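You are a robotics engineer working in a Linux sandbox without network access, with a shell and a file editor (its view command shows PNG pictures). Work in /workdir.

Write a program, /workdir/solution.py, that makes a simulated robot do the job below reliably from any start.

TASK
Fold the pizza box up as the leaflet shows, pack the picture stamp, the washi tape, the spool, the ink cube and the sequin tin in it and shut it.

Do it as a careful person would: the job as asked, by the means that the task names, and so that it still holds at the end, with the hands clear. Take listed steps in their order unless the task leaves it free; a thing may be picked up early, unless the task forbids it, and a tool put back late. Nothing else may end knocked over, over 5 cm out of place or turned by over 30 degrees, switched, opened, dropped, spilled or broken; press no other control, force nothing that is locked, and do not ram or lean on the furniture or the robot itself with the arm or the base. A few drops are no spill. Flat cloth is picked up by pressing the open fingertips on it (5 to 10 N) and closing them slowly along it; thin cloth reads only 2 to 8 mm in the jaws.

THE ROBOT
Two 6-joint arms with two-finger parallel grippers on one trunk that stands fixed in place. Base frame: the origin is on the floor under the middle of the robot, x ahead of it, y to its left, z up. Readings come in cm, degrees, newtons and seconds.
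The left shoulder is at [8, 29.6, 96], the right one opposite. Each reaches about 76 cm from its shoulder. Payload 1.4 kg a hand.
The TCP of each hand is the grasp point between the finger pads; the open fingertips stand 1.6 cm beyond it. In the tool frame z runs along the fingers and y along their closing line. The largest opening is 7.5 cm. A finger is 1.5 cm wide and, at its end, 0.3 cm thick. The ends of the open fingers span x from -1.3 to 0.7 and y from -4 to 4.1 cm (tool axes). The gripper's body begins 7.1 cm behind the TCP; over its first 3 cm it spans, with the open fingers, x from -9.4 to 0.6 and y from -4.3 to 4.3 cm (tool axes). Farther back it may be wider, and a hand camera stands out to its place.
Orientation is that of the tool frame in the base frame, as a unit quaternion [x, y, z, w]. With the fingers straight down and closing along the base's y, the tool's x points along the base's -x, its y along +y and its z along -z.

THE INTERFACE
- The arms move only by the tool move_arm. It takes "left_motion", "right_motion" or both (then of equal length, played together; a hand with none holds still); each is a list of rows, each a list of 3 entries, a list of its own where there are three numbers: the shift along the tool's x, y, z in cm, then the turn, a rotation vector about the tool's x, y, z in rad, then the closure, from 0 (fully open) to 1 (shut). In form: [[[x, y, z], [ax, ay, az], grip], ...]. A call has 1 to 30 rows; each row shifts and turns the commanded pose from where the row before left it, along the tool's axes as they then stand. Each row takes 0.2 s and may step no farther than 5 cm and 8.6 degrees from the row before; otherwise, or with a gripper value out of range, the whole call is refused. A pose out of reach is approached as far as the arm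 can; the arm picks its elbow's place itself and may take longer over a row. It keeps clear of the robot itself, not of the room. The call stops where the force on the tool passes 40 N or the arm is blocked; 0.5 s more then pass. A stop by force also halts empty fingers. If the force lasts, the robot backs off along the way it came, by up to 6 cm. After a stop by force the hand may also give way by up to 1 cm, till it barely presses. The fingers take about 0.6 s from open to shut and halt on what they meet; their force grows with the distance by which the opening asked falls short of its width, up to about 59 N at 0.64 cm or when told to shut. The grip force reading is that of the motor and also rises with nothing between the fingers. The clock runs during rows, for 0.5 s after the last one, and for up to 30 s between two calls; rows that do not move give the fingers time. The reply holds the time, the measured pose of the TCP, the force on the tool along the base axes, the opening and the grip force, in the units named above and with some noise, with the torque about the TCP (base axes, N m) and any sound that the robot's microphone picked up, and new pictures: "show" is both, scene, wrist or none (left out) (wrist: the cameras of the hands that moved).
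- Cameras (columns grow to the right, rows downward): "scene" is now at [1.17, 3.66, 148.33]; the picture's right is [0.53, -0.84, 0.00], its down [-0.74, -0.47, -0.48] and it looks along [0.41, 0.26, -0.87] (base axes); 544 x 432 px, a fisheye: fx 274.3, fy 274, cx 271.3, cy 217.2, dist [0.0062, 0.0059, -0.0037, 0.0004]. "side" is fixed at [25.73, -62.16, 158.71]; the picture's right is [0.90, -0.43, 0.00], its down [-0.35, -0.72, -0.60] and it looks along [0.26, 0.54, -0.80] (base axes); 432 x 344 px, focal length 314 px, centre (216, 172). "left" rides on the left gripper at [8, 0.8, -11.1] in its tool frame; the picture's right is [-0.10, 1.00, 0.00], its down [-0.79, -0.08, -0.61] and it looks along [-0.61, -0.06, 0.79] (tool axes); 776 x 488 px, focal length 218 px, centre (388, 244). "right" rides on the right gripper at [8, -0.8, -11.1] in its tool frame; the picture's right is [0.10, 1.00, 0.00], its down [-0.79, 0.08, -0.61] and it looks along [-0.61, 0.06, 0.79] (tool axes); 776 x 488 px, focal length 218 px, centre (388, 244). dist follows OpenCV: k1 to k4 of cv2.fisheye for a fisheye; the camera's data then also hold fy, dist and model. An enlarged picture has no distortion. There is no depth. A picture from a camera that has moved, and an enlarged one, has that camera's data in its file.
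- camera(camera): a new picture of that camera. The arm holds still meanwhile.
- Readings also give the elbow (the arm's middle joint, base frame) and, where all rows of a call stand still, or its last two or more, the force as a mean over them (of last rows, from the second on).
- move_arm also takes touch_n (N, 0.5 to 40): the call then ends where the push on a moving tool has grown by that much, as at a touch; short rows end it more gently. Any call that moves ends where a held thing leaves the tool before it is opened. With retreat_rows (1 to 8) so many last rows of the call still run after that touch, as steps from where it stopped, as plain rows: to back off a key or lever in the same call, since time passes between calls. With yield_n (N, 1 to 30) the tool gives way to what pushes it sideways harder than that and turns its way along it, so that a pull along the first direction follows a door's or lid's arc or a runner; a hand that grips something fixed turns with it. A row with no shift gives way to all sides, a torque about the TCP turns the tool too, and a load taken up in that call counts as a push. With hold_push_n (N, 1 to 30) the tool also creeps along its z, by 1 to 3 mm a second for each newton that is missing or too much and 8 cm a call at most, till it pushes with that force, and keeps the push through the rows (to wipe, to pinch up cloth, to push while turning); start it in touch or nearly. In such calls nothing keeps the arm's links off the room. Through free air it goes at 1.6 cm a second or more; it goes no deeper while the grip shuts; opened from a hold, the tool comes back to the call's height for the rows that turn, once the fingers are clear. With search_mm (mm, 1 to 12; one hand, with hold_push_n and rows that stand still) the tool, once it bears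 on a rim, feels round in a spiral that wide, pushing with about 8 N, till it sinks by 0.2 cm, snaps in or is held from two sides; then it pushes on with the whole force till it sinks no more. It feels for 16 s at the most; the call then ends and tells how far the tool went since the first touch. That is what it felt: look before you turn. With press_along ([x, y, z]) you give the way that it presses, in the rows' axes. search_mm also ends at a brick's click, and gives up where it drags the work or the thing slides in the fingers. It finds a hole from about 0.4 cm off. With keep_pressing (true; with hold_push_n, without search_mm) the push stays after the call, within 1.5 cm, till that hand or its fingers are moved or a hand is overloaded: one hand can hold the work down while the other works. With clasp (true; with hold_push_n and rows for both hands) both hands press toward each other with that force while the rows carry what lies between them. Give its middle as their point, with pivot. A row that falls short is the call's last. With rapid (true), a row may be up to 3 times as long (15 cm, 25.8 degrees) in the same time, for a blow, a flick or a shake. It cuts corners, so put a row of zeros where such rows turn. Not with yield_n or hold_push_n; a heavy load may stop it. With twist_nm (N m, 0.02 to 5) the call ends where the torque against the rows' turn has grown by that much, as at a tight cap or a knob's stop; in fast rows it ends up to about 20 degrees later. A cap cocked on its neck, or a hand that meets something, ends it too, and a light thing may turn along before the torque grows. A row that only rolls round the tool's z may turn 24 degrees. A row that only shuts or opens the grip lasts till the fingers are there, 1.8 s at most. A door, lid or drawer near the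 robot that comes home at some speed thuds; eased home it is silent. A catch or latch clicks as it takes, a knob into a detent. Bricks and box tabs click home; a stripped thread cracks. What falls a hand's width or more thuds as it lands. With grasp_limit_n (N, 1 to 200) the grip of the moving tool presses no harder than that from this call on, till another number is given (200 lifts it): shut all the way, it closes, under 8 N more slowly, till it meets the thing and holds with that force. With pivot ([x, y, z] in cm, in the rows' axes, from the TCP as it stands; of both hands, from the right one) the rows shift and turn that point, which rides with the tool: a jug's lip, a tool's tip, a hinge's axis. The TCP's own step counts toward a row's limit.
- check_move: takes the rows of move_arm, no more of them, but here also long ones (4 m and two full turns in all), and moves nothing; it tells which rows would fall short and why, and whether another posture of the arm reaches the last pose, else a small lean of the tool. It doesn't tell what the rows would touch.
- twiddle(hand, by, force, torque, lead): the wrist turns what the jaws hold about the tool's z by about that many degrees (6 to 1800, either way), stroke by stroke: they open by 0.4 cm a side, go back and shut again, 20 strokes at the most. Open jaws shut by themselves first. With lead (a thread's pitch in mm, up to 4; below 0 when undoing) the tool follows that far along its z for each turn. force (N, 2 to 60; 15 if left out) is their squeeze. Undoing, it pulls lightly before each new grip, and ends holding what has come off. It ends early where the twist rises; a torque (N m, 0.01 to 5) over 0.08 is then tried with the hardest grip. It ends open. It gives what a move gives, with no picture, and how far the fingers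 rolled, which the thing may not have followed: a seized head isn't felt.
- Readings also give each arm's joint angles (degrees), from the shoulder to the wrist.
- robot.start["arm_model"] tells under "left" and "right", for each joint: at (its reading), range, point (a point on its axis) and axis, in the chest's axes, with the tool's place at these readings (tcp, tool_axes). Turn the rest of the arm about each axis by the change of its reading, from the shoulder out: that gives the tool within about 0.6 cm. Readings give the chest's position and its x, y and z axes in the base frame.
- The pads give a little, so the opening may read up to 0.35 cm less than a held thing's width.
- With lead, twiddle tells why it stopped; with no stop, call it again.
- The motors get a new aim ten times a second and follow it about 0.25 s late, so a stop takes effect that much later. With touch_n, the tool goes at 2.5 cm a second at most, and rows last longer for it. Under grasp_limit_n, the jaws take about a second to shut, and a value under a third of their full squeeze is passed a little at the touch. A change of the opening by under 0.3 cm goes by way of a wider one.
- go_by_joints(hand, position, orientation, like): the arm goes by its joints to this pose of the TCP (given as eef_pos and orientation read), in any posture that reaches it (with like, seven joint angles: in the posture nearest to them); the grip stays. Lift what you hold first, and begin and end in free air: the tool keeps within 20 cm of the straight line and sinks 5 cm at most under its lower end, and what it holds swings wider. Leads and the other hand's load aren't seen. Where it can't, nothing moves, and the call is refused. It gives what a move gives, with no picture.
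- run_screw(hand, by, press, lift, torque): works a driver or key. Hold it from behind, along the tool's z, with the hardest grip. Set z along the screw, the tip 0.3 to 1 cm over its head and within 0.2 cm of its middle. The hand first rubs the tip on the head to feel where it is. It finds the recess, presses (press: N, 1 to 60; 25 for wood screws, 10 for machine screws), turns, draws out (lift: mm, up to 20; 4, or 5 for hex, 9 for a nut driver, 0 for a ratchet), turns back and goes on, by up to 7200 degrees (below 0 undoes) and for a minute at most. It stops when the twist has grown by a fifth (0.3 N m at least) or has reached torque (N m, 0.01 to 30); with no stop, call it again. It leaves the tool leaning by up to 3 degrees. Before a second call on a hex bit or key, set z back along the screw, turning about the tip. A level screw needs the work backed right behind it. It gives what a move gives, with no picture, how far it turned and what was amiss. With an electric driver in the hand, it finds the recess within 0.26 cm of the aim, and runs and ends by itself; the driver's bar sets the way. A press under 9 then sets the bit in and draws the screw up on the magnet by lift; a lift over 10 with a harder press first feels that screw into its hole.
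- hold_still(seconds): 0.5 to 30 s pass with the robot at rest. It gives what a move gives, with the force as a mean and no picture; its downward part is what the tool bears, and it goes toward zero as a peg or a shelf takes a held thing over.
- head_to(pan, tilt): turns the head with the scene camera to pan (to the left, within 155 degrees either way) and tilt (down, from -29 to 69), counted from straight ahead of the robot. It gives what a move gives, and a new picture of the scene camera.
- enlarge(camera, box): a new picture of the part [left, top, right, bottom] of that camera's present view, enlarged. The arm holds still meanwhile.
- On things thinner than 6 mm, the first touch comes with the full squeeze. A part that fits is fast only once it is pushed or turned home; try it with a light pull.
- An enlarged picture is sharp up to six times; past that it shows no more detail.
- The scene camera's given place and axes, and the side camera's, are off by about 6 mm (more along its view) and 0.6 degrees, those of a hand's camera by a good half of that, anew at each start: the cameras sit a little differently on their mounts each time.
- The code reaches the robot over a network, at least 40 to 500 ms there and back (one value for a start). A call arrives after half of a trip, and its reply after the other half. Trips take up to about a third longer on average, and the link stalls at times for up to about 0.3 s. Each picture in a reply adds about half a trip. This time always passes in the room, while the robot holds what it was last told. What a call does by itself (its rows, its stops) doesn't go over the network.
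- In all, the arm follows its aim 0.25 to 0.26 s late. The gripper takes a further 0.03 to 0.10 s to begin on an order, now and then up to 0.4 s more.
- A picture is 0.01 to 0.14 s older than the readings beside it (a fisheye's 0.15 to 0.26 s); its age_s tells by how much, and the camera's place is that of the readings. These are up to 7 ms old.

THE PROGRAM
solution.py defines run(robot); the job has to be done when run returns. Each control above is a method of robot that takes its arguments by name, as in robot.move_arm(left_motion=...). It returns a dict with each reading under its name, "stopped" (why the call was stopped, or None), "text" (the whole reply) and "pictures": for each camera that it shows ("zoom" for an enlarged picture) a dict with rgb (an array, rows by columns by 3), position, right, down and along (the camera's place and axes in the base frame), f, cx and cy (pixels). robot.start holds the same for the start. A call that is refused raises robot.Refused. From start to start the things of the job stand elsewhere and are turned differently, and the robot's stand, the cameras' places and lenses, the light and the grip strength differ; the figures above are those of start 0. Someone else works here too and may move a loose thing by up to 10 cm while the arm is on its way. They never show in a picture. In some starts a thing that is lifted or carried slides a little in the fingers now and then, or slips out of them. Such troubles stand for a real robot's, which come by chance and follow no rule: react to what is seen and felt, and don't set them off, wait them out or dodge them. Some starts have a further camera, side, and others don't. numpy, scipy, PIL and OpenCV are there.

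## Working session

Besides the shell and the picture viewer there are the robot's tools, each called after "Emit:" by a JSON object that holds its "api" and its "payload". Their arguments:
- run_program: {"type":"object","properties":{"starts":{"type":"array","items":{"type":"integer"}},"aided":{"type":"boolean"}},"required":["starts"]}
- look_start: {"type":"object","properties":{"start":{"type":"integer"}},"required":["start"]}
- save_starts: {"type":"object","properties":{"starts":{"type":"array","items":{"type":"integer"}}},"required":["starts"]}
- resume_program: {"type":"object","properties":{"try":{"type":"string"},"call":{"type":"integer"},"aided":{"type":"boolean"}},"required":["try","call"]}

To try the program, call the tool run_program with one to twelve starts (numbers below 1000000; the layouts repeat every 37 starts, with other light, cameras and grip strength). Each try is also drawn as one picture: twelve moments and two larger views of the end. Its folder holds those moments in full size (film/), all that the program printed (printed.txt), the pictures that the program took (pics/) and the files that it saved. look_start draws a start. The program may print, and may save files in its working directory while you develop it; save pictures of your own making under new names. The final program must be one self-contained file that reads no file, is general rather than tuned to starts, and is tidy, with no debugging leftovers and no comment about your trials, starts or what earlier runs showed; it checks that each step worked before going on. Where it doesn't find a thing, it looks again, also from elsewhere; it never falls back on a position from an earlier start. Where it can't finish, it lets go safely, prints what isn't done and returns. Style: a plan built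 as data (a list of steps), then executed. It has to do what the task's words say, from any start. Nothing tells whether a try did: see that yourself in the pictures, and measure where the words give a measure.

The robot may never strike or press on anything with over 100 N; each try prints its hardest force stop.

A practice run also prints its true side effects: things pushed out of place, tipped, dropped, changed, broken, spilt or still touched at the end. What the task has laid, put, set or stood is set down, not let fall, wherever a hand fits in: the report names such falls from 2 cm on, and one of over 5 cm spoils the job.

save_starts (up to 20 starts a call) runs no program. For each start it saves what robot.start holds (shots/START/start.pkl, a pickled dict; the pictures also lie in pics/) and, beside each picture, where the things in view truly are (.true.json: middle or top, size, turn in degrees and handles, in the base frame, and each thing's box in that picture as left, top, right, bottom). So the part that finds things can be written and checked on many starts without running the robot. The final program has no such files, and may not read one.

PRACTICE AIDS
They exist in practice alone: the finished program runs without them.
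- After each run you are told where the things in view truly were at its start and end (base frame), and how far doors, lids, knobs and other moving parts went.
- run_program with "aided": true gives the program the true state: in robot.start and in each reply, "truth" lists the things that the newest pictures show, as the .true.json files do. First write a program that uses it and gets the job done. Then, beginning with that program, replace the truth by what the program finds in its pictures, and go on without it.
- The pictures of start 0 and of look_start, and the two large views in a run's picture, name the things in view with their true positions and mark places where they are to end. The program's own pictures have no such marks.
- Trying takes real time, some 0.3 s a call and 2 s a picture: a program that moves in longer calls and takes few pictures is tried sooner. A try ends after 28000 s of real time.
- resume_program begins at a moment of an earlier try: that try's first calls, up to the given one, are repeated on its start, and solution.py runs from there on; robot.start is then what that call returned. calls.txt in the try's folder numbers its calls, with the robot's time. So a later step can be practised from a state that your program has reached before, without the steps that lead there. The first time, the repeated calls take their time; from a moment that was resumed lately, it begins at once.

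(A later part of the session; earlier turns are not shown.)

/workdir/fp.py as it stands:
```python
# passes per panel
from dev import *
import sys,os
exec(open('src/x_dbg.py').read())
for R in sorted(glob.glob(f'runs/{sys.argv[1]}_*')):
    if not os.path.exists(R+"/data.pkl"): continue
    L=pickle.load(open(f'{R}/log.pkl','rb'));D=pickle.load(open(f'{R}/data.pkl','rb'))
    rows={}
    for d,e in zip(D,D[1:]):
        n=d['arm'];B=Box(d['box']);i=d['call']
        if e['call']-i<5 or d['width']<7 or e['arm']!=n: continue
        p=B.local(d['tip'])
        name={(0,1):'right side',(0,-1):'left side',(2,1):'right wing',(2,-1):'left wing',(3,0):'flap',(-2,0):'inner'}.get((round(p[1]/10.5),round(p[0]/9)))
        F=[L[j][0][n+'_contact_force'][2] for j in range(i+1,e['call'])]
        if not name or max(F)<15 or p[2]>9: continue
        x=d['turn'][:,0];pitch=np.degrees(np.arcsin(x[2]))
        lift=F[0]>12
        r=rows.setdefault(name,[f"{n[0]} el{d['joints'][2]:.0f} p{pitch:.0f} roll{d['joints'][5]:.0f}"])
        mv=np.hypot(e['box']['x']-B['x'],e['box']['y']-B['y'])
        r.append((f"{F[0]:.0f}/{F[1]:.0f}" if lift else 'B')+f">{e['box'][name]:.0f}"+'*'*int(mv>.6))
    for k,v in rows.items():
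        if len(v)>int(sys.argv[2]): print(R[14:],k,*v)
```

```bash
cd /workdir && cat src/f_fold.py
```

```text
# The tasks of folding.

PAUSE = 5  # rows in a second


def springs_back(angle):
    """Where a crease comes to rest after it was held at this angle."""
    return max(0.0, 0.6 * (angle - 10))


class Task:
    """Tells the ways to do it, makes one attempt, and tells whether it is done."""

    attempts = 4

    def prepare(self, job):
        """Finds what the task has to know besides the box."""

    def next_ways(self, box):
        """Ways of which one should be within reach too before this task is begun."""

    def approach(self, job, arm, way, rest):
        job.steady(job.other(arm), rest)
        job.go(arm, job.in_room(way.poses[0]))
        job.look(arm)

    def check(self, job, arm, way):
        ways = self.ways(placed(job.box, (0, 0, 0)))
        pose = job.in_room(next((again for again in ways if again.key == way.key), way).poses[0])
        if arm.margin(pose) > -12:
            job.go(arm, pose)
            job.look(arm)
        else:
            job.look(arm, views=(0, 45, -45))


class Fold(Task):
    """Bends a panel up until it rests at least at the given angle.

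    The inner finger holds the card down beside the crease while the outer one lifts the panel's edge,
    a little more in each attempt, and at last lays it over so that it springs back upright.
    """

    attempts = 18
    PRESS = 23

    def __init__(self, name, depth, least, over, stations=(-4, -2, 0, 2, 4), held=9):
        self.name, self.depth, self.least, self.over, self.stations = name, depth, least, over, stations
        self.held, self.lifted_from, self.ease, self.extra = held, None, 0, 0

    def angle(self, box):
        return box[self.name]

    def done(self, job):
        return self.angle(job.box) >= self.least and self.name not in job.spans

    def check(self, job, arm, way):
        super().check(job, arm, way)
        if self.name in job.spans:
            job.look(arm, views=(0, 45, -45))

    def edge(self, box):
        """How far out and up the panel's edge lies."""
        return self.depth * cos(self.angle(box)), self.depth * sin(self.angle(box))

    def hover(self, box, pinch):
        x, z = self.edge(box)
        return pinch.outer(x + 0.7, max(z + 2, 4))

    def ways(self, box):
        def poses(pinch):
            first = [pinch.outer(self.depth + 0.6, -0.6, -8)] if self.angle(box) < 12 else []
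            middle = [pinch.inner(-2, 0, 7), pinch.inner(-3.5, 0, 36, 6)] if self.angle(box) < 48 else []
            last = [] if self.over is None else [pinch.inner(-4.5, 0, 7), pinch.inner(-6, 0, 31, 3)]
            return [self.hover(box, pinch), *first, *middle, *last]
        return pinch_ways(box, self.name, self.stations, poses, (self.name,))

    def attempt(self, job, arm, key):
        self.body, self.arm, self.pinch = job.body, arm, Pinch(job.box, self.name, *key)
        angle = self.angle(job.box)
        self.body.move(arm, self.hover(job.box, self.pinch))
        flat = angle < 5 or self.lifted_from is not None and angle < min(12, self.lifted_from + 2)
        self.lifted_from, self.extra = None if flat else angle, 0
        try:
            roll, reached = self.bite() if flat else self.lift(*self.edge(job.box))
            self.release(roll)
            job.expect(self.outcome(max(angle, springs_back(reached))))
            self.ease = max(0, self.ease - 1)
        except Stopped:
            self.ease = min(6, self.ease + 3)
            self.body.back_off(arm, WIDEST, 1)
            job.expect(self.outcome(angle + 5))

    def outcome(self, angle):
        return {self.name: angle}

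    def move(self, *poses, **options):
        if not self.body.move(self.arm, *poses, **options):
            raise Stopped

    def press(self, inset, roll, width, force=PRESS, squeeze_to=None, draw=0.0):
        """The pose that presses the inner finger on the card, inset from the crease.

        A share of the force draws inward, as far as the arm reaches, or that finger would slide to the crease.
        """
        tip, turn, _ = self.pinch.inner(-inset, 0, roll, width)
        force *= 1 + (self.extra - self.ease) / self.PRESS
        poses = [self.arm.pressing((tip, turn, squeeze_to or width), -force * (Z + share * self.pinch.out),
                                   self.pinch.crease - self.pinch.out * inset) for share in np.linspace(draw, 0, 6)]
        return next((pose for pose in poses if self.arm.margin(pose) > -6), poses[-1])

    def release(self, roll):
        """Eases off where the inner finger has come to be, so that it does not drag the box."""
        arm = self.arm
        inset = arm.width / 2 * cos(roll) - self.pinch.place(arm.pose()[0])[0] - 0.5
        easing = np.linspace((roll, min(WIDEST, arm.width + 0.5), 11), (roll / 2, WIDEST, 3), 4)
        self.move(*(self.press(inset, *stage) for stage in easing), self.pinch.inner(-inset, 1))

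    def trim(self, force):
        """Corrects the push by what is felt."""
        self.extra = np.clip(self.extra + 0.65 * (force - self.ease - self.arm.force[2]), -9, 16)

    def roll(self, rolls, inset, height, force, tight):
        """Rolls the hand in stages about the inner fingertip. The jaws follow the edge, a little too tight for it."""
        def span(roll):
            return inset * cos(roll) + self.depth * cos(self.steepness(inset, height, roll))

        arm = self.arm
        for before, after in zip(rolls, rolls[1:]):
            self.trim(force)
            width, asked = arm.width + span(after) - span(before), arm.command[2]
            change = width - tight - asked
            asked += 0 if -0.12 < change < 0.32 else -0.32 if abs(change) < 0.32 else change
            self.move(self.press(inset + 0.4, after, width, force, asked, np.interp(after, (0, 15), (0.1, 0.33))),
                      swing=1.6, pace=0.4, grasp_limit_n=max(9, 50 * tight - before / 2))

    def steepness(self, inset, height, roll):
        """The angle between the panel and the jaws' line, with its edge this high on the outer finger."""
        return np.degrees(np.arcsin(min(1, (height + inset * sin(roll)) / self.depth)))

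    def bite(self):
        """Feels for the table beside the flat panel, butts the outer finger against the edge, squeezes and rolls."""
        arm, pinch, move, depth = self.arm, self.pinch, self.move, self.depth

        def finger():
            return pinch.place(arm.pose()[0])[0] + WIDEST / 2 * cos(8)

        move(pinch.outer(depth + 0.6, 1, -8))
        free, aim = arm.force[2], depth - 1.1
        for low in np.arange(0.1, -1.2, -0.2):
            move(pinch.outer(depth + 0.6, low, -8), pace=0.3)
            if arm.force[2] > free + 3:
                break
        move(pinch.outer(aim, low, -8), pace=0.7)
        for _ in range(2):
            if finger() > depth - 0.15:
                aim -= finger() - depth + 0.5
                move(pinch.outer(aim, low, -8))
        inset = WIDEST - 0.1 - finger()
        move(self.press(inset, -4, WIDEST, 16), swing=2)
        self.trim(16)
        move(self.press(inset, -3, WIDEST, 27), pace=0.2)
        move(*[self.press(inset, -3, WIDEST, 27, 5.9, 0.1)] * PAUSE, grasp_limit_n=18)
        if arm.width < 6.1:
            return 0, 0
        self.roll((-3, 4, 10, 16, 22), inset - (WIDEST - arm.width) / 2 - 0.3, 0.1, 26, 0.4)
        return 22, 32

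    def lift(self, x, z):
        """Takes the raised edge at (x, z) on the outer finger and rolls it up, or over once it will slide."""
        arm, pinch, move = self.arm, self.pinch, self.move
        inset = min(self.depth + 0.5, WIDEST - 0.55 - x)
        move(pinch.inner(-inset, 1), pinch.inner(-inset, 0.3), self.press(inset, 0, WIDEST, 14))
        self.trim(14)
        if self.steepness(inset, z, 0) > 48:
            move(self.press(inset, 0, WIDEST), self.press(inset, 12, WIDEST), swing=3, grasp_limit_n=14)
            self.trim(self.PRESS)
            return self.lay_over(inset, 20)
        move(self.press(inset, 0, WIDEST), *[self.press(inset, 0, 6.8, squeeze_to=6.4, draw=0.1)] * PAUSE, grasp_limit_n=12)
        self.roll((0, 7, 15, 23, 30), inset + arm.width - 6.7, z, self.PRESS, 0.24)
        self.body.wait(3)
        if self.steepness(inset, z, 30) > 52:
            return self.lay_over(inset, 22)
        return 30, 30 + self.steepness(inset, z, 20)

    def lay_over(self, inset, roll):
        """Closes the jaws so that the outer finger lays the panel over, and holds it there while the crease sets."""
        def laying(roll, width):
            return self.press(inset + 0.3, roll, width + 0.4, squeeze_to=width, draw=0.4)

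        arm, move = self.arm, self.move
        opening = min(arm.command[2], 6.9)
        move(self.press(inset, roll, arm.width, squeeze_to=opening, draw=0.3), swing=5)
        reached = min(self.over, 111 + np.degrees(np.arcsin(min(1, inset * cos(24) / self.depth))))
        radius = min(2.6, 0.55 * inset)
        width = max(1.3, inset + radius * cos(reached) - 0.3)
        last = min(24, np.degrees(np.arctan2(radius * sin(reached), width)))
        count = int(max(0, opening - width) / 0.5) + 2
        closing = np.linspace((roll, opening), (24, min(width, opening)), count)[1:]
        for part in np.array_split(closing, min(3, count - 1)):
            self.trim(self.PRESS)
            move(*[laying(r, w) for r, w in part], swing=3, grasp_limit_n=14)
        self.trim(self.PRESS)
        move(*[laying(last, min(width, opening))] * self.held * PAUSE, swing=3)
        if reached == self.over:
            self.held, self.over = min(20, 2 * self.held + 2), self.over + 3
        return last, reached


ON_LID = [(x, y) for x in (-4, 0, 4) for y in (18, 27)]
ON_FRONT = [(x, -15.8) for x in (-4, 0, 4)]
ON_CORNERS = [(x, -18) for x in (-5.8, 5.8)]


class PressSide(Task):
    """Presses a raised side far over by its edge, so that it springs back to upright and no farther."""

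    attempts = 4

    def __init__(self, name):
        self.name, self.force = name, 20

    def done(self, job):
        return job.box[self.name] >= 86

    @staticmethod
    def on_arc(pinch, angle, radius=4.2):
        return pinch.outer(radius * cos(angle) + CARD / 2, radius * sin(angle), pinch.roll, 3.5)

    def ways(self, box):
        def poses(pinch):
            return [pinch.outer(3, 8, pinch.roll), *(self.on_arc(pinch, angle) for angle in (55, 150, 175))]
        ways = pinch_ways(box, self.name, (-3, 0, 3), poses, (self.name,), rolls=(0, 18))
        swept = [{self.name: angle} for angle in range(60, 170, 20)]
        return steadied(ways, presses(box, ON_LID + ON_FRONT, changes=swept))

    def attempt(self, job, arm, key):
        body, pinch, start = job.body, Pinch(job.box, self.name, *key), job.box[self.name] - 18
        beside = self.on_arc(pinch, start)
        if not (body.move(arm, (beside[0] + 3 * Z, *beside[1:]), beside, pace=1.5, grasp_limit_n=200)
                and body.move(arm, *(self.on_arc(pinch, angle) for angle in np.linspace(start, 125, 7)), pace=0.8)):
            body.back_off(arm, 3.5)
            return job.expect({self.name: job.box[self.name]})
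        body.bear_down(arm, [self.on_arc(pinch, angle) for angle in range(142, 166, 3)], -self.force * (Z + 0.35 * pinch.out))
        body.wait(10)
        body.move(arm, *(self.on_arc(pinch, angle) for angle in np.linspace(150, 72, 7)), pace=0.8)
        job.expect({self.name: 88, **{ear: job.box[ear] for ear in CREASES if PANELS[ear][0] == self.name}})
        self.force += 2


class TurnEar(Task):
    """Holds an ear from above and twists it in past the square, while the other hand steadies the box.

    An ear that is in already is held near its end, so that the finger leaves room to twist it farther.
    """

    attempts = 5

    def __init__(self, name, least, over):
        self.name, self.least, self.over = name, least, over
        self.side, self.at, self.out, _ = PANELS[name]

    def done(self, job):
        return job.box[self.name] > self.least

    def sweep(self, box):
        return max(box[self.name], 6), self.over if box[self.name] > 66 else 138

    def grip(self, box, key, angle, rise=0.0, width=0.0):
        flip, lean = key
        turned = box.but({self.name: angle, self.side: 90})
        radius, z = (4.7, 3.0) if box[self.name] > 66 else (4.3 if flip else 2.6, 2.4)
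        x, y = np.sign(self.at[0]) * (8.15 + z + rise), self.at[1] + self.out[1] * min(4.9, radius + 2 * abs(sin(lean)))
        yaw = heading(turned.way(*self.out, self.name)) + 180 * flip
        return turned.point(x, y, CARD / 2, self.name), hand_turn(yaw, lean, yaw), width

    def astride(self, box, key, rise):
        """The open hand at the ear as it stands, turned for the start of the sweep."""
        return self.grip(box, key, box[self.name], rise)[0], self.grip(box, key, self.sweep(box)[0])[1], 4.4

    def ways(self, box):
        angles = np.linspace(*self.sweep(box), 7)
        ways = [Way(key, [self.astride(box, key, 5), *(self.grip(box, key, angle) for angle in angles)],
                    2 * key[0] + 0.35 * abs(key[1])) for key in ((0, 0), (0, 14), (0, 26), (1, 0), (1, -12))]
        swept = [{self.name: angle} for angle in angles]
        return steadied(ways, presses(box, ON_LID + ON_FRONT, changes=swept) + presses(box, ON_CORNERS, 2, (34, 43), swept))

    def attempt(self, job, arm, key):
        box, move = job.box, job.body.move
        start, over = self.sweep(box)
        rest = springs_back(over)
        angles = [*np.arange(start, over, 8), *[over] * 4 * PAUSE, *np.linspace(over, rest, 9)]
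        if (move(arm, self.astride(box, key, 5), self.astride(box, key, 0), self.grip(box, key, start, 0, 4),
                 self.grip(box, key, start), pace=1.5, grasp_limit_n=200)
                and move(arm, *(self.grip(box, key, angle) for angle in angles), swing=8.4)):
            move(arm, *(self.grip(box, key, rest, *how) for how in ((0, 0), (0, 2.5), (5, 2.5))))
        else:
            job.body.back_off(arm, 3.5)
        job.expect({self.name: rest})


FRONT_PARTS = ("front", "top", "inner")


class LiftEdge(Fold):
    """Bends the inner wall up a little, at the two creases of the wall's top."""

    def __init__(self):
        super().__init__("inner", 4.93, 6, None, (-2, 0, 2))

    def angle(self, box):
        return box["top"] + box["inner"]

    def outcome(self, angle):
        return {"top": angle / 4, "inner": angle / 4}


class RaiseFront(Task):
    """Lifts the edge of the inner wall, slips a finger under it and swings the whole front up against the ears."""

    name = "front wall"
    attempts = 15

    def __init__(self):
        self.lift, self.lifts_due, self.lowest = LiftEdge(), 2, 0.1

    def done(self, job):
        return job.box["front"] > 38

    @staticmethod
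    def on_arc(pinch, angle, radius):
        roll = np.interp(angle, (0, 30, 65, 92), (-40, -14, -8, pinch.roll))
        return pinch.outer(radius * cos(angle), radius * sin(angle) - CARD, roll, 3.5)

    def next_ways(self, box):
        def poses(pinch):
            x, z = pinch.place(box.point(0, -19.35, 0, "inner"))
            return [pinch.outer(x + 1, z + 4, -30),
                    *(self.on_arc(pinch, angle, radius) for angle, radius in ((0, 11.7), (65, 9.4), (95, 9.4)))]
        ways = pinch_ways(box, "front", (-4, 0, 4), poses, FRONT_PARTS, rolls=(-8, -28))
        return steadied(ways, presses(box, ON_LID))

    def ways(self, box):
        return self.lift.ways(box) if self.lifts_due else self.next_ways(box)

    def attempt(self, job, arm, key):
        if self.lifts_due:
            self.lift.attempt(job, arm, key)
        else:
            self.swing(job, arm, key)

    def check(self, job, arm, way):
        super().check(job, arm, way)
        self.lifts_due = (self.lifts_due - 1) % 3 if job.box.point(0, -19.35, 0, "inner")[2] < TABLE + 1.3 else 0

    def swing(self, job, arm, key):
        box, move, pinch = job.box, job.body.move, Pinch(job.box, "front", *key)
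        x, z = pinch.place(box.point(0, -19.35, 0, "inner"))
        low = max(self.lowest, z - 2.2)
        if not move(arm, *(pinch.outer(*at, -40, 3.5) for at in ((x + 1, z + 2), (x + 1, low), (x - 1.3, low))), pace=0.7):
            self.lowest += 0.25
            move(arm, pinch.outer(x + 1.5, z + 2, -35, 3.5))
            return job.expect({})
        first, radius = heading((x - 1.3, low + CARD)), np.hypot(x, z) - 1.4
        angles = [*np.linspace(first, 97, 24)[1:], *[97] * 6 * PAUSE, *np.linspace(97, 50, 8)]
        move(arm, *(self.on_arc(pinch, angle, radius) for angle in angles))
        move(arm, self.on_arc(pinch, 42, 11), self.on_arc(pinch, 52, 14))
        job.expect({"front": 45, "top": box["top"], "inner": box["inner"]})


class RollIn(Task):
    """Rolls the inner wall down over the ears, and presses its tabs into their slots without letting it go.

    For that the fingers pinch the double wall near one end, and the hand tips back till its body bears on the ridge.
    """

    name = "inner wall"
    attempts = 6
    TIPPED = -23

    def __init__(self):
        self.stayed = 0

    def done(self, job):
        return job.body.clicks > 0 or self.stayed > 2

    @staticmethod
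    def fold(box):
        return box["top"] + box["inner"]

    def ways(self, box):
        def poses(pinch):
            x, z = pinch.place(box.point(0, -17.8, 0, "inner"))
            return [pinch.middle(0, 13), pinch.inner(x + 1.3, z + 2, -20, 5), pinch.inner(-4, 6, -20, 5),
                    pinch.inner(-1, 1, 0, 1)]
        ways = pinch_ways(box, "front", (-5.6, 5.6), poses, NAMES, (0, 7, 14))
        return steadied([way for way in ways if way.key[0] * way.key[1] < 0], presses(box, ON_LID))

    def attempt(self, job, arm, key):
        box, body, pinch = job.box, job.body, Pinch(job.box, "front", *key)
        if self.fold(box) > 160:
            rolled = body.move(arm, pinch.middle(-0.4, 7, 0, 3), pinch.middle(-0.4, 0.3, 0, 3), pace=1)
        else:
            rolled = self.roll(body, arm, box, pinch)
        if rolled:
            body.move(arm, *[self.astride(box, key, key[2])] * PAUSE, grasp_limit_n=12)
            job.park(job.other(arm))
            self.draw_near(job, arm, key)
            self.seat(body, arm, job.box, key)
        else:
            body.move(arm, pinch.middle(0, 11, -20))
        job.expect(LOCKED, 1.5, 4)
        if not body.clicks:
            job.expect({"front": 52, "top": 35, "inner": 70})

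    def check(self, job, arm, way):
        super().check(job, arm, way)
        self.stayed += self.fold(job.box) > 165

    def roll(self, body, arm, box, pinch):
        """Leads the inner wall round with one finger, and clasps it against the front wall with the other."""
        def on_wall(front, fold, radius, gap=0.0):
            bent = box.but({"front": front, "top": 0.35 * fold, "inner": 0.65 * fold})
            return pinch.place(bent.point(0, -14.44 - radius, -gap, "inner"))

        def pushing(front, fold, radius=3.4, gap=0.0):
            x, z = on_wall(front, fold, radius, gap)
            return pinch.inner(x + 0.3, z, -20, 5.6)

        def raising(front, fold, gap=0.0):
            x, z = on_wall(front, fold, 3.4, gap)
            span = vec(*pinch.place(box.but({"front": front}).point(0, -12.8, -gap, "front"))) - (x, z)
            return pinch.inner(x, z, heading(span), np.linalg.norm(span))

        def clasping(fold):
            x, z = on_wall(88, fold, 3.6)
            roll = np.interp(fold, (125, 155), (-20, 0))
            return pinch.inner(x, z, roll, (np.interp(fold, (130, 155), (1.0, 0.4)) - x) / cos(roll))

        front, fold = box["front"], self.fold(box)
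        if fold < 60:
            body.move(arm, pushing(front, fold, 7, 1), pushing(front, fold, gap=1), pace=1.5, grasp_limit_n=200)
            body.move(arm, *(pushing(*stage) for stage in np.linspace((front, fold), (92, fold + 10), 6)), pace=0.6)
            stages = [pushing(np.interp(f, (45, 80), (92, 84)), f) for f in np.linspace(fold + 10, 132, 10)]
        else:
            body.move(arm, raising(front, fold, 2), raising(front, fold, 0.7), pace=1.5, grasp_limit_n=200)
            stages = [raising(*stage) for stage in (*np.linspace((front, fold - 5), (90, fold - 5), 6), (90, 125))]
        return (body.move(arm, *stages, pace=0.4)
                and body.move(arm, *map(clasping, (140, 150)), pinch.middle(-1.2, 0.3, 0, 3.0), pace=0.4)
                and all(body.move(arm, *[pinch.middle(CARD / 2 - width / 2, 0.25, 0, width)] * 3)
                        for width in (2.5, 2.0, 1.6, 1.2)))

    @staticmethod
    def astride(box, key, pitch, z=0.5, width=0.0):
        return Pinch(box, "front", *key[:2], pitch, 0).middle(-0.35, z, 0, width)

    def draw_near(self, job, arm, key):
        """Draws the box by the pinched wall to where the hand can tip back."""
        origin, pitches = placed(job.box, (0, 0, 0)), np.linspace(key[2], -14, 7)
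        poses = [self.astride(origin, key, pitch) for pitch in (*pitches[:-1], self.TIPPED - 1)]
        places = job.room.drawing(arm, job.box.but(LOCKED), poses)
        job.body.move(arm, *(self.astride(placed(job.box, place), key, pitch) for place, pitch in zip(places, pitches)),
                      pace=1, swing=3)
        job.box = placed(job.box, places[-1])

    def seat(self, body, arm, box, key):
        """Bears down on the ridge. The pinch has to be light, or it would hold the inner wall up."""
        def tipped(z, width=0.0):
            return self.astride(box, key, self.TIPPED, z, width)

        for squeeze in (7, 9, 6):
            body.move(arm, *[self.astride(box, key, -14, width=1.35)] * 3)
            body.move(arm, *[self.astride(box, key, -14)] * 2 * PAUSE, tipped(0.9), swing=3, grasp_limit_n=squeeze)
            for z in np.arange(0.4, -1.6, -0.3):
                if not body.move(arm, *[tipped(z)] * 2) or body.clicks or arm.force[2] > 32:
                    break
            if body.clicks:
                body.move(arm, *[tipped(z + 0.1, 2.2)] * PAUSE)
                break
        loose = self.astride(box, key, -10, width=2.4)
        body.move(arm, *[loose] * 3, arm.raised(loose, TABLE + 8.5), pace=1.5, swing=4, grasp_limit_n=200)


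LOCKED = {name: 90.0 for name in ("front", "top", "inner", "left side", "right side", "left front ear",
                                  "right front ear")}
```

```bash
cd /workdir && head -c 2500 runs/098_start16/out.txt; echo; echo; head -c 2000 runs/098_start17/out.txt; cat fl.py; cat fv.py
```

```text
 L0 c10/5 t18 r m1.0 x 47 y -21 yaw 168
 spot 23 ink cube [58.4 20.5 74.8] [0.4 0.2]
 spot 25 spool [56.1 11.2 74.8] [0.5 0.2]
 spot 27 washi tape [62.   4.7 74.8] [0.6 0.2]
 spot 29 sequin tin [67.1 22.6 74.8] [0.8 0.3]
 spot 31 picture stamp [64.4 13.6 74.8] [0.7 0.2]
V left side 0 0 right 13 31
 L3 c53/32 t89 r m0.9 Lside 11
V left side 0 0 right 33 42
 L5 c66/43 t114 r m0.9 x 46 Lside 24
V left side 0 0 right 43 52
V left side 0 0 right 53 62
 L7 c88/63 t159 r m0.8 x 45
V left side 0 0 right 63 72
 L8 c99/73 t183 r m0.8 Lside 33
V left side 0 0 right 73 88
 L9 c116/89 t222 r m0.9 x 43 yaw 172 Lside 65
V right side 0 0 right 90 108
 L11 c138/109 t257 r m0.9 Rside 14
V right side 0 0 right 110 119
V right side 0 0 right 120 129
 L14 c162/130 t308 r m0.8 Rside 20
V right side 0 0 right 130 139
V right side 0 0 right 140 149
V right side 0 0 right 150 159
 L17 c195/160 t380 r m0.9 x 44
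V right side 0 0 right 160 169
 L18 c206/170 t403 r m0.9 Rside 23
V right side 0 0 right 170 179
V right side 0 0 right 180 189
V right side 0 0 right 190 199
 L21 c239/200 t474 r m0.8 Rside 26
V right side 0 0 right 200 209
 L22 c250/210 t498 r m0.8 x 45
V right side 0 0 right 211 220
V right side 0 0 right 221 230
V right side 0 0 right 231 240
 L26 c285/241 t571 r m0.8 x 47 y -22
V right side 0 0 right 241 250
V right side 0 0 right 251 260
V right side 0 0 right 261 270
 L29 c318/271 t641 r m0.8 Rside 31
V right side 0 0 right 271 280
 L30 c329/281 t663 r m0.8 Rside 35
stopped, as the right side did not come right in 18 attempts; not done: stand the sides up, crease the sides, turn the ears in, raise the front wall, roll the inner wall into its slots, stand the wings up, stand the flap up, pack the goods, raise the back wall, shut the lid, press the tabs home


 L0 c10/5 t14 r m0.9 x 53 y -22 yaw 178
 spot 21 ink cube [44.6 21.8 74.8] [-0.6  0.3]
 spot 23 spool [48.1 12.9 74.8] [-0.5  0.4]
 spot 25 washi tape [56.5 11.1 74.8] [-0.6  0.4]
 spot 27 sequin tin [50.1 28.1 74.8] [-0.6  0.1]
 spot 29 picture stamp [53.4 19.5 74.8] [-0.4  0.2]
shift right ('press', 0, 0, 90, 0) [ 53. -22. 178.] [ 43. -22. 178.]
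 L3 c36/15 t61 r m0.8 x 46 y -21 yaw 181
V right side 0 0 right 15 23
 L4 c46/24 t73 r m0.8 x 44
V right side 0 0 right 24 42
 L5 c66/43 t99 r m0.8 x 45 Rside 13
V right side 0 0 right 45 54
V right side 0 0 right 55 64
 L8 c91/65 t147 r m0.8 Rside 16
V right side 0 0 right 65 74
V right side 0 0 right 75 84
V right side 0 0 right 85 94
  !! 98 stopped in row 5 (right hand): the force on the tool passed  []
V right side 0 0 right 95 99
V right side 0 0 right 101 110
 L14 c143/111 t238 r m0.8 x 47
V right side 0 0 right 114 123
V right side 0 0 right 126 135
V right side 0 0 right 136 145
V right side 0 0 right 147 156
 L22 c197/157 t338 r m1.0 x 48 Rside 21
V right side 0 0 right 157 166
V right side 0 0 right 167 176
V right side 0 0 right 177 186
shift right ('press', 0, 0, 90, 0) [ 49. -22. 179.] [ 45. -19. 179.]
 L26 c232/188 t403 r m0.9 y -22
 L27 c237/192 t412 r m0.9 x 46 y -19
V right side 0 0 right 192 201
V right side 0 0 right 202 211
stopped, as the right side did not come right in 18 attempts; not done: stand the sides up, crease the sides, turn the ears in, raise the front wall, roll the inner wall into its slots, stand the wings up, stand the flap up, pack the goods, raise the back wall, shut the lid, press the tabs home
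# RUN ARM FROM TO crease : compact force log (H = inward lateral force felt, b = box creep inward, i = true inset of the inner finger as read)
from dev import *
import sys
exec(open('src/x_dbg.py').read())
run,n=sys.argv[1:3];name=sys.argv[5]
L=pickle.load(open(f'runs/{run}/log.pkl','rb'));D=pickle.load(open(f'runs/{run}/data.pkl','rb'))
looks={d['call']:d for d in D};B=None;B0=None;err=np.zeros(6)
for i,(r,c) in list(enumerate(L))[:int(sys.argv[4])]:
    B=tbox(r,B)
    if i in looks and looks[i]['arm']==n: err=looks[i]['error'];B0=B;E=Box(looks[i]['box'])
    if i<int(sys.argv[3]): continue
    T=Rotation.from_quat(r[n+'_orientation']).as_matrix();t=r[n+'_eef_pos']+T@TIP+err[:3];T=spin(err[3:])@T
    if i in looks: print(f"\n{i} el{r[n+'_joint angles'][3]:.0f}",end=': ')
    _,at,out,_=PANELS[name];o=B.way(*out);creep=(B0.point(*at)-B.point(*at))@o
    y=T[:,1]*np.sign(T[:,1]@o);w=r[n+'_width'];ins=(E.point(*at)-(t-y*w/2))@o-creep
    F=np.array(r[n+'_contact_force'])
    if t[2]<76.5: print(f"[N{F[2]:.0f} H{F@o:.0f} r{np.degrees(np.arcsin(y[2])):.0f} i{ins:.1f}{' z%.1f'%((t+y*w/2)[2]-74) if B[name]<3 else ''} w{w:.1f}/{r[n+'_grasp_force']:.0f} a{B[name]:.0f}{f' b{creep:.1f}' if abs(creep)>.15 else ''}{'!'*bool(r['stopped'])}]",end='')
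print()
# per-variant stats of Fold passes
from dev import *
import sys
exec(open('src/x_dbg.py').read())
S={}
for R in sorted(glob.glob(f'runs/{sys.argv[1]}_*')):
    L=pickle.load(open(f'{R}/log.pkl','rb'));B=None;Bs=[]
    for r,c in L: B=tbox(r,B);Bs.append(B)
    for l in open(R+'/out.txt'):
        if l[0]!='V': continue
        w=l.split();i,j=map(int,w[-2:]);n=w[-3];var=tuple(w[-5:-3]);name=' '.join(w[1:-5])
        a0=Bs[i][name];mx=max(b[name] for b in Bs[i:j]);_,at,out,_=PANELS[name];cr=(Bs[i].point(*at)-Bs[j-1].point(*at))@Bs[i].way(*out)
        st=any(L[k][0]['stopped'] for k in range(i,j))
        kind='B' if a0<5 else 'L' if a0<29 else 'O'
        S.setdefault((kind,name[-4:]=='side',var),[]).append(f"{mx-a0:.0f}/{cr:.1f}"+'!'*st)
for k in sorted(S):
    if k[0]!='B': print(*k,*S[k])
```

```bash
cd /workdir && python3 fl.py 098_start16 right 109 160 'right side'; python3 fl.py 098_start17 right 43 100 'right side'; python3 fv.py 098; python3 fp.py 098 7
```

```text
109 el128: 
110 el127: [N19 H2 r1 i1.1 w7.3/0 a13][N23 H4 r1 i1.0 w6.5/0 a13][N19 H2 r8 i1.2 w6.1/2 a15][N18 H7 r16 i1.3 w5.7/0 a15][N24 H7 r24 i1.4 w5.2/0 a15][N23 H2 r31 i1.4 w4.5/0 a15][N24 H2 r31 i1.4 w4.5/0 a15][N-2 H-4 r-0 i0.8 w7.5/0 a15]
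120 el127: [N19 H0 r1 i1.1 w7.5/0 a15][N24 H2 r1 i1.3 w6.4/0 a15][N16 H3 r9 i1.4 w6.3/0 a15][N25 H7 r17 i1.3 w5.9/9 a24][N20 H7 r25 i1.4 w5.8/7 a34][N24 H4 r31 i1.4 w5.6/6 a42][N23 H4 r31 i1.4 w5.6/5 a42][N-2 H-3 r0 i0.8 w7.5/0 a20]
130 el127: [N23 H3 r1 i1.5 w7.5/0 a20][N20 H2 r1 i1.6 w6.5/2 a20][N22 H5 r9 i1.5 w6.4/10 a21][N15 H3 r17 i1.4 w6.0/0 a21][N24 H5 r24 i1.5 w5.5/0 a21][N21 H7 r31 i1.6 w5.0/0 a21][N22 H5 r31 i1.6 w5.0/0 a21][N-3 H-4 r0 i1.0 w7.5/0 a21]
140 el127: [N19 H1 r1 i1.6 w7.5/0 a21][N24 H5 r1 i1.5 w6.5/3 a21][N17 H3 r9 i1.6 w6.4/8 a22][N22 H9 r17 i1.5 w6.1/0 a31][N22 H7 r24 i1.6 w5.5/0 a21][N22 H6 r31 i1.6 w4.8/0 a21][N22 H4 r31 i1.7 w4.8/0 a21][N-2 H-4 r0 i1.0 w7.5/0 a21]
150 el127: [N21 H4 r2 i1.2 w7.5/0 a21][N20 H3 r1 i1.2 w6.4/0 a21][N19 H6 r9 i1.2 w6.1/8 a28][N21 H9 r17 i1.1 w5.8/8 a31][N26 H5 r25 i1.0 w5.5/8 a40][N19 H2 r33 i0.7 w5.3/0 a21 b0.3][N18 H5 r32 i0.7 w4.9/0 a21 b0.3][N-1 H-3 r0 i0.1 w7.5/0 a21 b0.3]

43 el100: 
44 el126: [N18 H3 r1 i1.4 w7.3/0 a12][N26 H2 r1 i1.5 w6.7/15 a13][N20 H7 r9 i1.7 w6.6/9 a24][N19 H2 r16 i1.5 w6.1/0 a13][N20 H8 r24 i1.5 w5.5/0 a13][N23 H5 r32 i1.5 w4.9/0 a13][N22 H4 r32 i1.5 w4.9/0 a13][N-2 H-4 r0 i1.0 w7.5/0 a13]
55 el123: [N20 H2 r1 i1.6 w7.4/0 a13][N24 H5 r1 i1.6 w6.7/14 a14][N20 H5 r9 i1.6 w6.5/10 a25][N18 H7 r17 i1.5 w6.2/6 a35][N21 H-0 r24 i1.5 w5.6/0 a14][N22 H6 r32 i1.5 w5.6/0 a14][N21 H1 r31 i1.5 w5.1/0 a14][N-2 H-5 r0 i1.0 w7.5/0 a14]
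65 el123: [N19 H2 r1 i1.6 w7.4/0 a14][N21 H3 r1 i1.7 w6.7/10 a15][N20 H7 r9 i1.8 w6.5/12 a25][N21 H10 r17 i1.5 w6.3/0 a15][N22 H7 r24 i1.5 w5.6/0 a15][N21 H7 r31 i1.5 w4.9/0 a15][N22 H2 r31 i1.5 w4.9/0 a15][N-3 H-4 r-0 i1.0 w7.5/0 a15]
75 el123: [N21 H4 r1 i1.6 w7.5/0 a15][N23 H5 r1 i1.7 w6.8/14 a16][N17 H3 r9 i1.6 w6.5/9 a27][N21 H2 r17 i1.4 w6.0/0 a15 b0.2][N21 H7 r25 i1.4 w5.4/0 a15 b0.2][N20 H6 r31 i1.4 w4.7/0 a15 b0.2][N21 H7 r31 i1.4 w4.7/0 a15 b0.2][N-2 H-4 r0 i1.0 w7.5/0 a15]
85 el122: [N21 H0 r1 i1.6 w7.5/0 a15][N22 H2 r1 i1.6 w6.8/13 a15][N18 H5 r9 i1.7 w6.7/9 a16][N20 H7 r17 i1.4 w6.3/0 a16 b0.2][N20 H6 r25 i1.4 w5.7/0 a16 b0.2][N21 H8 r31 i1.4 w5.1/0 a16 b0.2][N22 H8 r31 i1.4 w5.2/0 a16 b0.2][N-2 H-4 r-0 i1.1 w7.4/0 a16]
95 el121: [N16 H3 r1 i1.5 w7.4/0 a16][N4 H0 r0 i1.3 w6.5/0 a16 b0.2!][N-1 H-2 r0 i1.8 w7.5/0 a16 b0.2]
L False ('0', '0') 25/0.0 34/0.0 52/-0.0 50/-0.1 42/0.0 3/0.1 1/-0.3 29/-0.7 14/-0.3 15/-0.2 42/0.2 51/-0.4 53/0.0 30/-0.0 34/-0.4 35/1.7 14/-0.1 32/0.1 43/0.6 46/0.1 25/0.5 53/-0.5 14/-0.1 51/0.0! 16/0.0 45/0.7 53/0.0 20/0.0 38/0.0 46/1.2 28/0.1 31/0.2 39/0.3 52/0.0 39/0.0 48/0.3 0/0.3 25/0.4 56/0.9 2/0.0 0/-0.1 0/0.0 1/0.0 45/0.0 53/0.9 24/0.1 26/0.7! 28/0.9 33/2.0 45/1.8 48/0.0 49/0.1 46/0.0 52/0.2 31/0.1 46/0.6 29/0.3 22/0.0 9/-0.1 40/0.7 34/0.5 28/1.4 30/1.9 47/1.7 51/-0.2 42/0.6
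L True ('0', '0') 42/-0.1 27/0.7 42/-0.1 38/0.0 1/0.0 38/0.1 29/0.3 32/0.5 23/-0.2 44/-0.1 33/1.1 39/-0.1 51/0.2 38/0.3 24/0.8 16/0.8! 28/0.7 16/0.3 33/0.9 43/0.1 29/0.6 20/0.9 36/0.4 2/0.0 28/-0.1 1/-0.1 11/0.0 20/0.3 14/0.1 26/0.3 20/0.4 30/0.0 19/0.3 17/0.5 21/0.3 25/0.4 9/0.1 23/0.3 36/-0.0 12/0.0 22/0.1 11/0.1 13/0.1 1/0.1 1/0.2! 22/1.0 6/0.1 22/0.2 20/0.3 23/0.4 21/0.3 4/-0.1 21/0.5 11/0.4 26/0.3 14/0.0 1/0.1! 2/0.2 21/0.2 2/0.1! 16/0.0 30/0.0 20/0.2 25/0.1 24/0.4 36/-0.1 11/-0.2 22/0.0 44/-0.1 24/0.0 29/0.5 45/0.3 23/0.1 12/-0.1 42/0.1 33/0.4 43/0.1 41/0.0 38/0.0 36/0.0 33/0.7 44/-0.1 21/0.5 22/0.6 22/0.6 11/0.8 19/1.0 13/1.0 14/1.2 12/1.2 46/0.8 14/0.1 20/0.0 41/0.4 35/0.3 12/0.0 13/0.1 44/0.0 43/0.0 18/0.1 43/0.1 28/0.7 39/0.4 12/-0.1 32/0.4 16/-0.0 29/0.1 31/0.4 40/0.3 13/0.2 40/0.0 12/0.5 43/0.0 24/-0.1 12/0.4 12/0.7 23/0.1 2/0.3 12/0.5 0/-0.1! 12/0.2 46/0.1
O False ('0', '0') 108/0.5 89/0.1 95/0.0 77/0.0 111/1.7 77/0.0 117/0.0 116/0.1 110/1.9! 94/0.0 109/0.1 81/0.1 86/0.2 106/0.6 78/0.0 84/0.4 94/-0.1 107/0.1 81/1.4 94/0.2 111/0.0 72/0.1 105/0.2 78/0.5 109/0.5 83/0.0 87/0.4 124/1.3 38/1.8 95/0.1 83/0.0 119/0.5 115/0.0 116/0.1 84/0.1 91/0.1 87/-0.1 93/0.6 86/0.7 80/0.0 113/0.0 103/0.0 83/-0.1 78/0.5
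O True ('0', '0') 51/0.0 94/0.1 61/-0.1 83/-0.1 21/1.0 28/1.0 59/0.0 88/0.1 47/0.8 84/0.2 18/0.3 19/0.9 7/-0.1 8/0.0 95/0.0 36/0.5 32/2.1! 80/0.1 76/1.0 32/0.3 57/0.3 91/0.0 28/0.5 26/0.5 21/0.6 36/0.7 39/0.6 40/1.9! 81/0.1 60/0.1 70/2.7! 59/0.1 86/0.0 83/1.0 44/-0.1 95/0.1 86/0.0 62/1.9 86/1.3 31/0.4 62/-0.1 82/-0.2 97/0.1 61/0.0 52/1.4 78/0.6 84/0.3 22/1.0 24/1.4 91/0.0 38/1.1 97/0.2
10 right side r el131 p0 roll98 B>4 B>12* 18/22>27 21/25>28* 20/22>43 17/25>80 B>89
14 right side r el107 p-14 roll-21 B>12* 18/23>14 17/26>24 22/22>25 17/25>29 19/26>29* 22/26>29* 20/24>48 16/25>81 B>88
14 left side r el86 p-28 roll-49 B>13 18/25>16 17/25>28 19/24>30* 17/28>39* 19/22>73 B>87
14 left wing r el92 p-1 roll81 B>11 24/26>19 20/29>12 24/25>18 22/26>22 14/23>30 12/24>82 15/24>97
15 right side r el130 p-1 roll-63 B>12* 18/21>10 B>9 19/22>1 B>-6* B>-25 B>37 20/21>78 B>90
15 left side r el65 p1 roll90 B>13 17/25>21 16/24>23* 16/23>22* 17/21>23* 16/21>23 16/22>28* 19/24>33 17/23>36* 18/22>69
15 right wing r el128 p-1 roll-99 B>-2* B>19 14/24>25 19/23>32 14/23>36* 17/19>69* 21/22>99
16 right side r el128 p-16 roll-56 B>14* 19/23>15 19/24>20 23/20>23 19/24>21 21/20>22 20/17>23 20/23>23 20/21>23 19/25>26 18/22>27 26/26>26 19/26>26 26/24>26 20/25>26 18/27>26 22/23>31 18/24>35
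17 right side r el128 p-2 roll-63 B>-0* B>13* 20/24>16 19/21>16 21/23>17 21/22>17 16/4>18 21/19>16* 22/24>18 22/24>19 24/25>21 24/26>21 20/24>21 24/25>21 23/25>20 20/25>20
18 right side r el127 p-1 roll-61 B>12* 17/22>15 22/24>17 21/20>17 18/24>23 17/22>23 20/25>25 22/25>25 25/23>3 B>45 25/23>79 B>89
18 left side r el73 p1 roll93 B>13* 17/24>15 18/23>16 17/25>26 16/22>27 15/24>27 17/24>27 16/24>31* 17/22>34* 18/24>39* 12/20>72
19 right side r el65 p-1 roll97 B>12 15/24>15 14/24>17 15/23>31 15/24>50 14/25>64* B>90
19 left side r el136 p1 roll-50 B>12* 20/28>13 24/25>14 26/23>27 24/22>31 25/27>49 24/24>79 B>90
19 left wing r el101 p-14 roll-32 B>2 B>2 B>1 B>16 22/25>18 26/24>28 24/25>37 16/25>88
34 right side r el136 p-0 roll59 B>4* B>4 B>4 B>13 21/13>21* 21/21>34 24/24>70 B>90
34 left side r el81 p0 roll74 B>12 13/24>13* 14/23>13* 14/23>15 13/24>16* 15/21>16* 14/23>16* 13/24>16* 17/22>15* 13/23>30* 16/23>52* 13/20>82* B>90
34 right wing r el126 p-1 roll40 B>15 B>17 B>19 B>18 B>18 13/19>33 14/20>36* B>75 B>98
35 left side r el92 p-1 roll75 15/24>13 17/22>14 B>23 14/18>29 19/23>31 20/25>52 18/27>81 B>90
35 right side r el129 p1 roll-47 B>12* 20/25>13 22/26>13 22/25>27 26/24>37 21/22>80 B>86
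5 right side r el103 p-27 roll-33 B>11 22/26>13 24/26>27 25/26>26* 27/26>32 25/25>52 25/25>61* 26/23>82 B>88
5 left side r el58 p-26 roll-50 B>11 19/24>12 B>18 18/28>20 19/25>24 18/26>27 18/24>36 19/25>71 B>90
9 right side r el123 p-4 roll-58 B>13* 22/24>14 20/22>25 21/26>26 20/26>35 21/23>37* 20/27>35* 22/24>76 B>88
9 left side r el62 p-31 roll-80 B>10 16/24>15 16/24>16 14/23>15* 16/23>15 B>15* 17/23>13 12/21>15 15/22>31 14/23>36* 15/24>80 B>91
9 right wing r el121 p-26 roll79 B>6 18/24>9 18/26>10 B>22 24/25>28 25/28>30* 24/26>32* 24/25>41* 22/22>92
```

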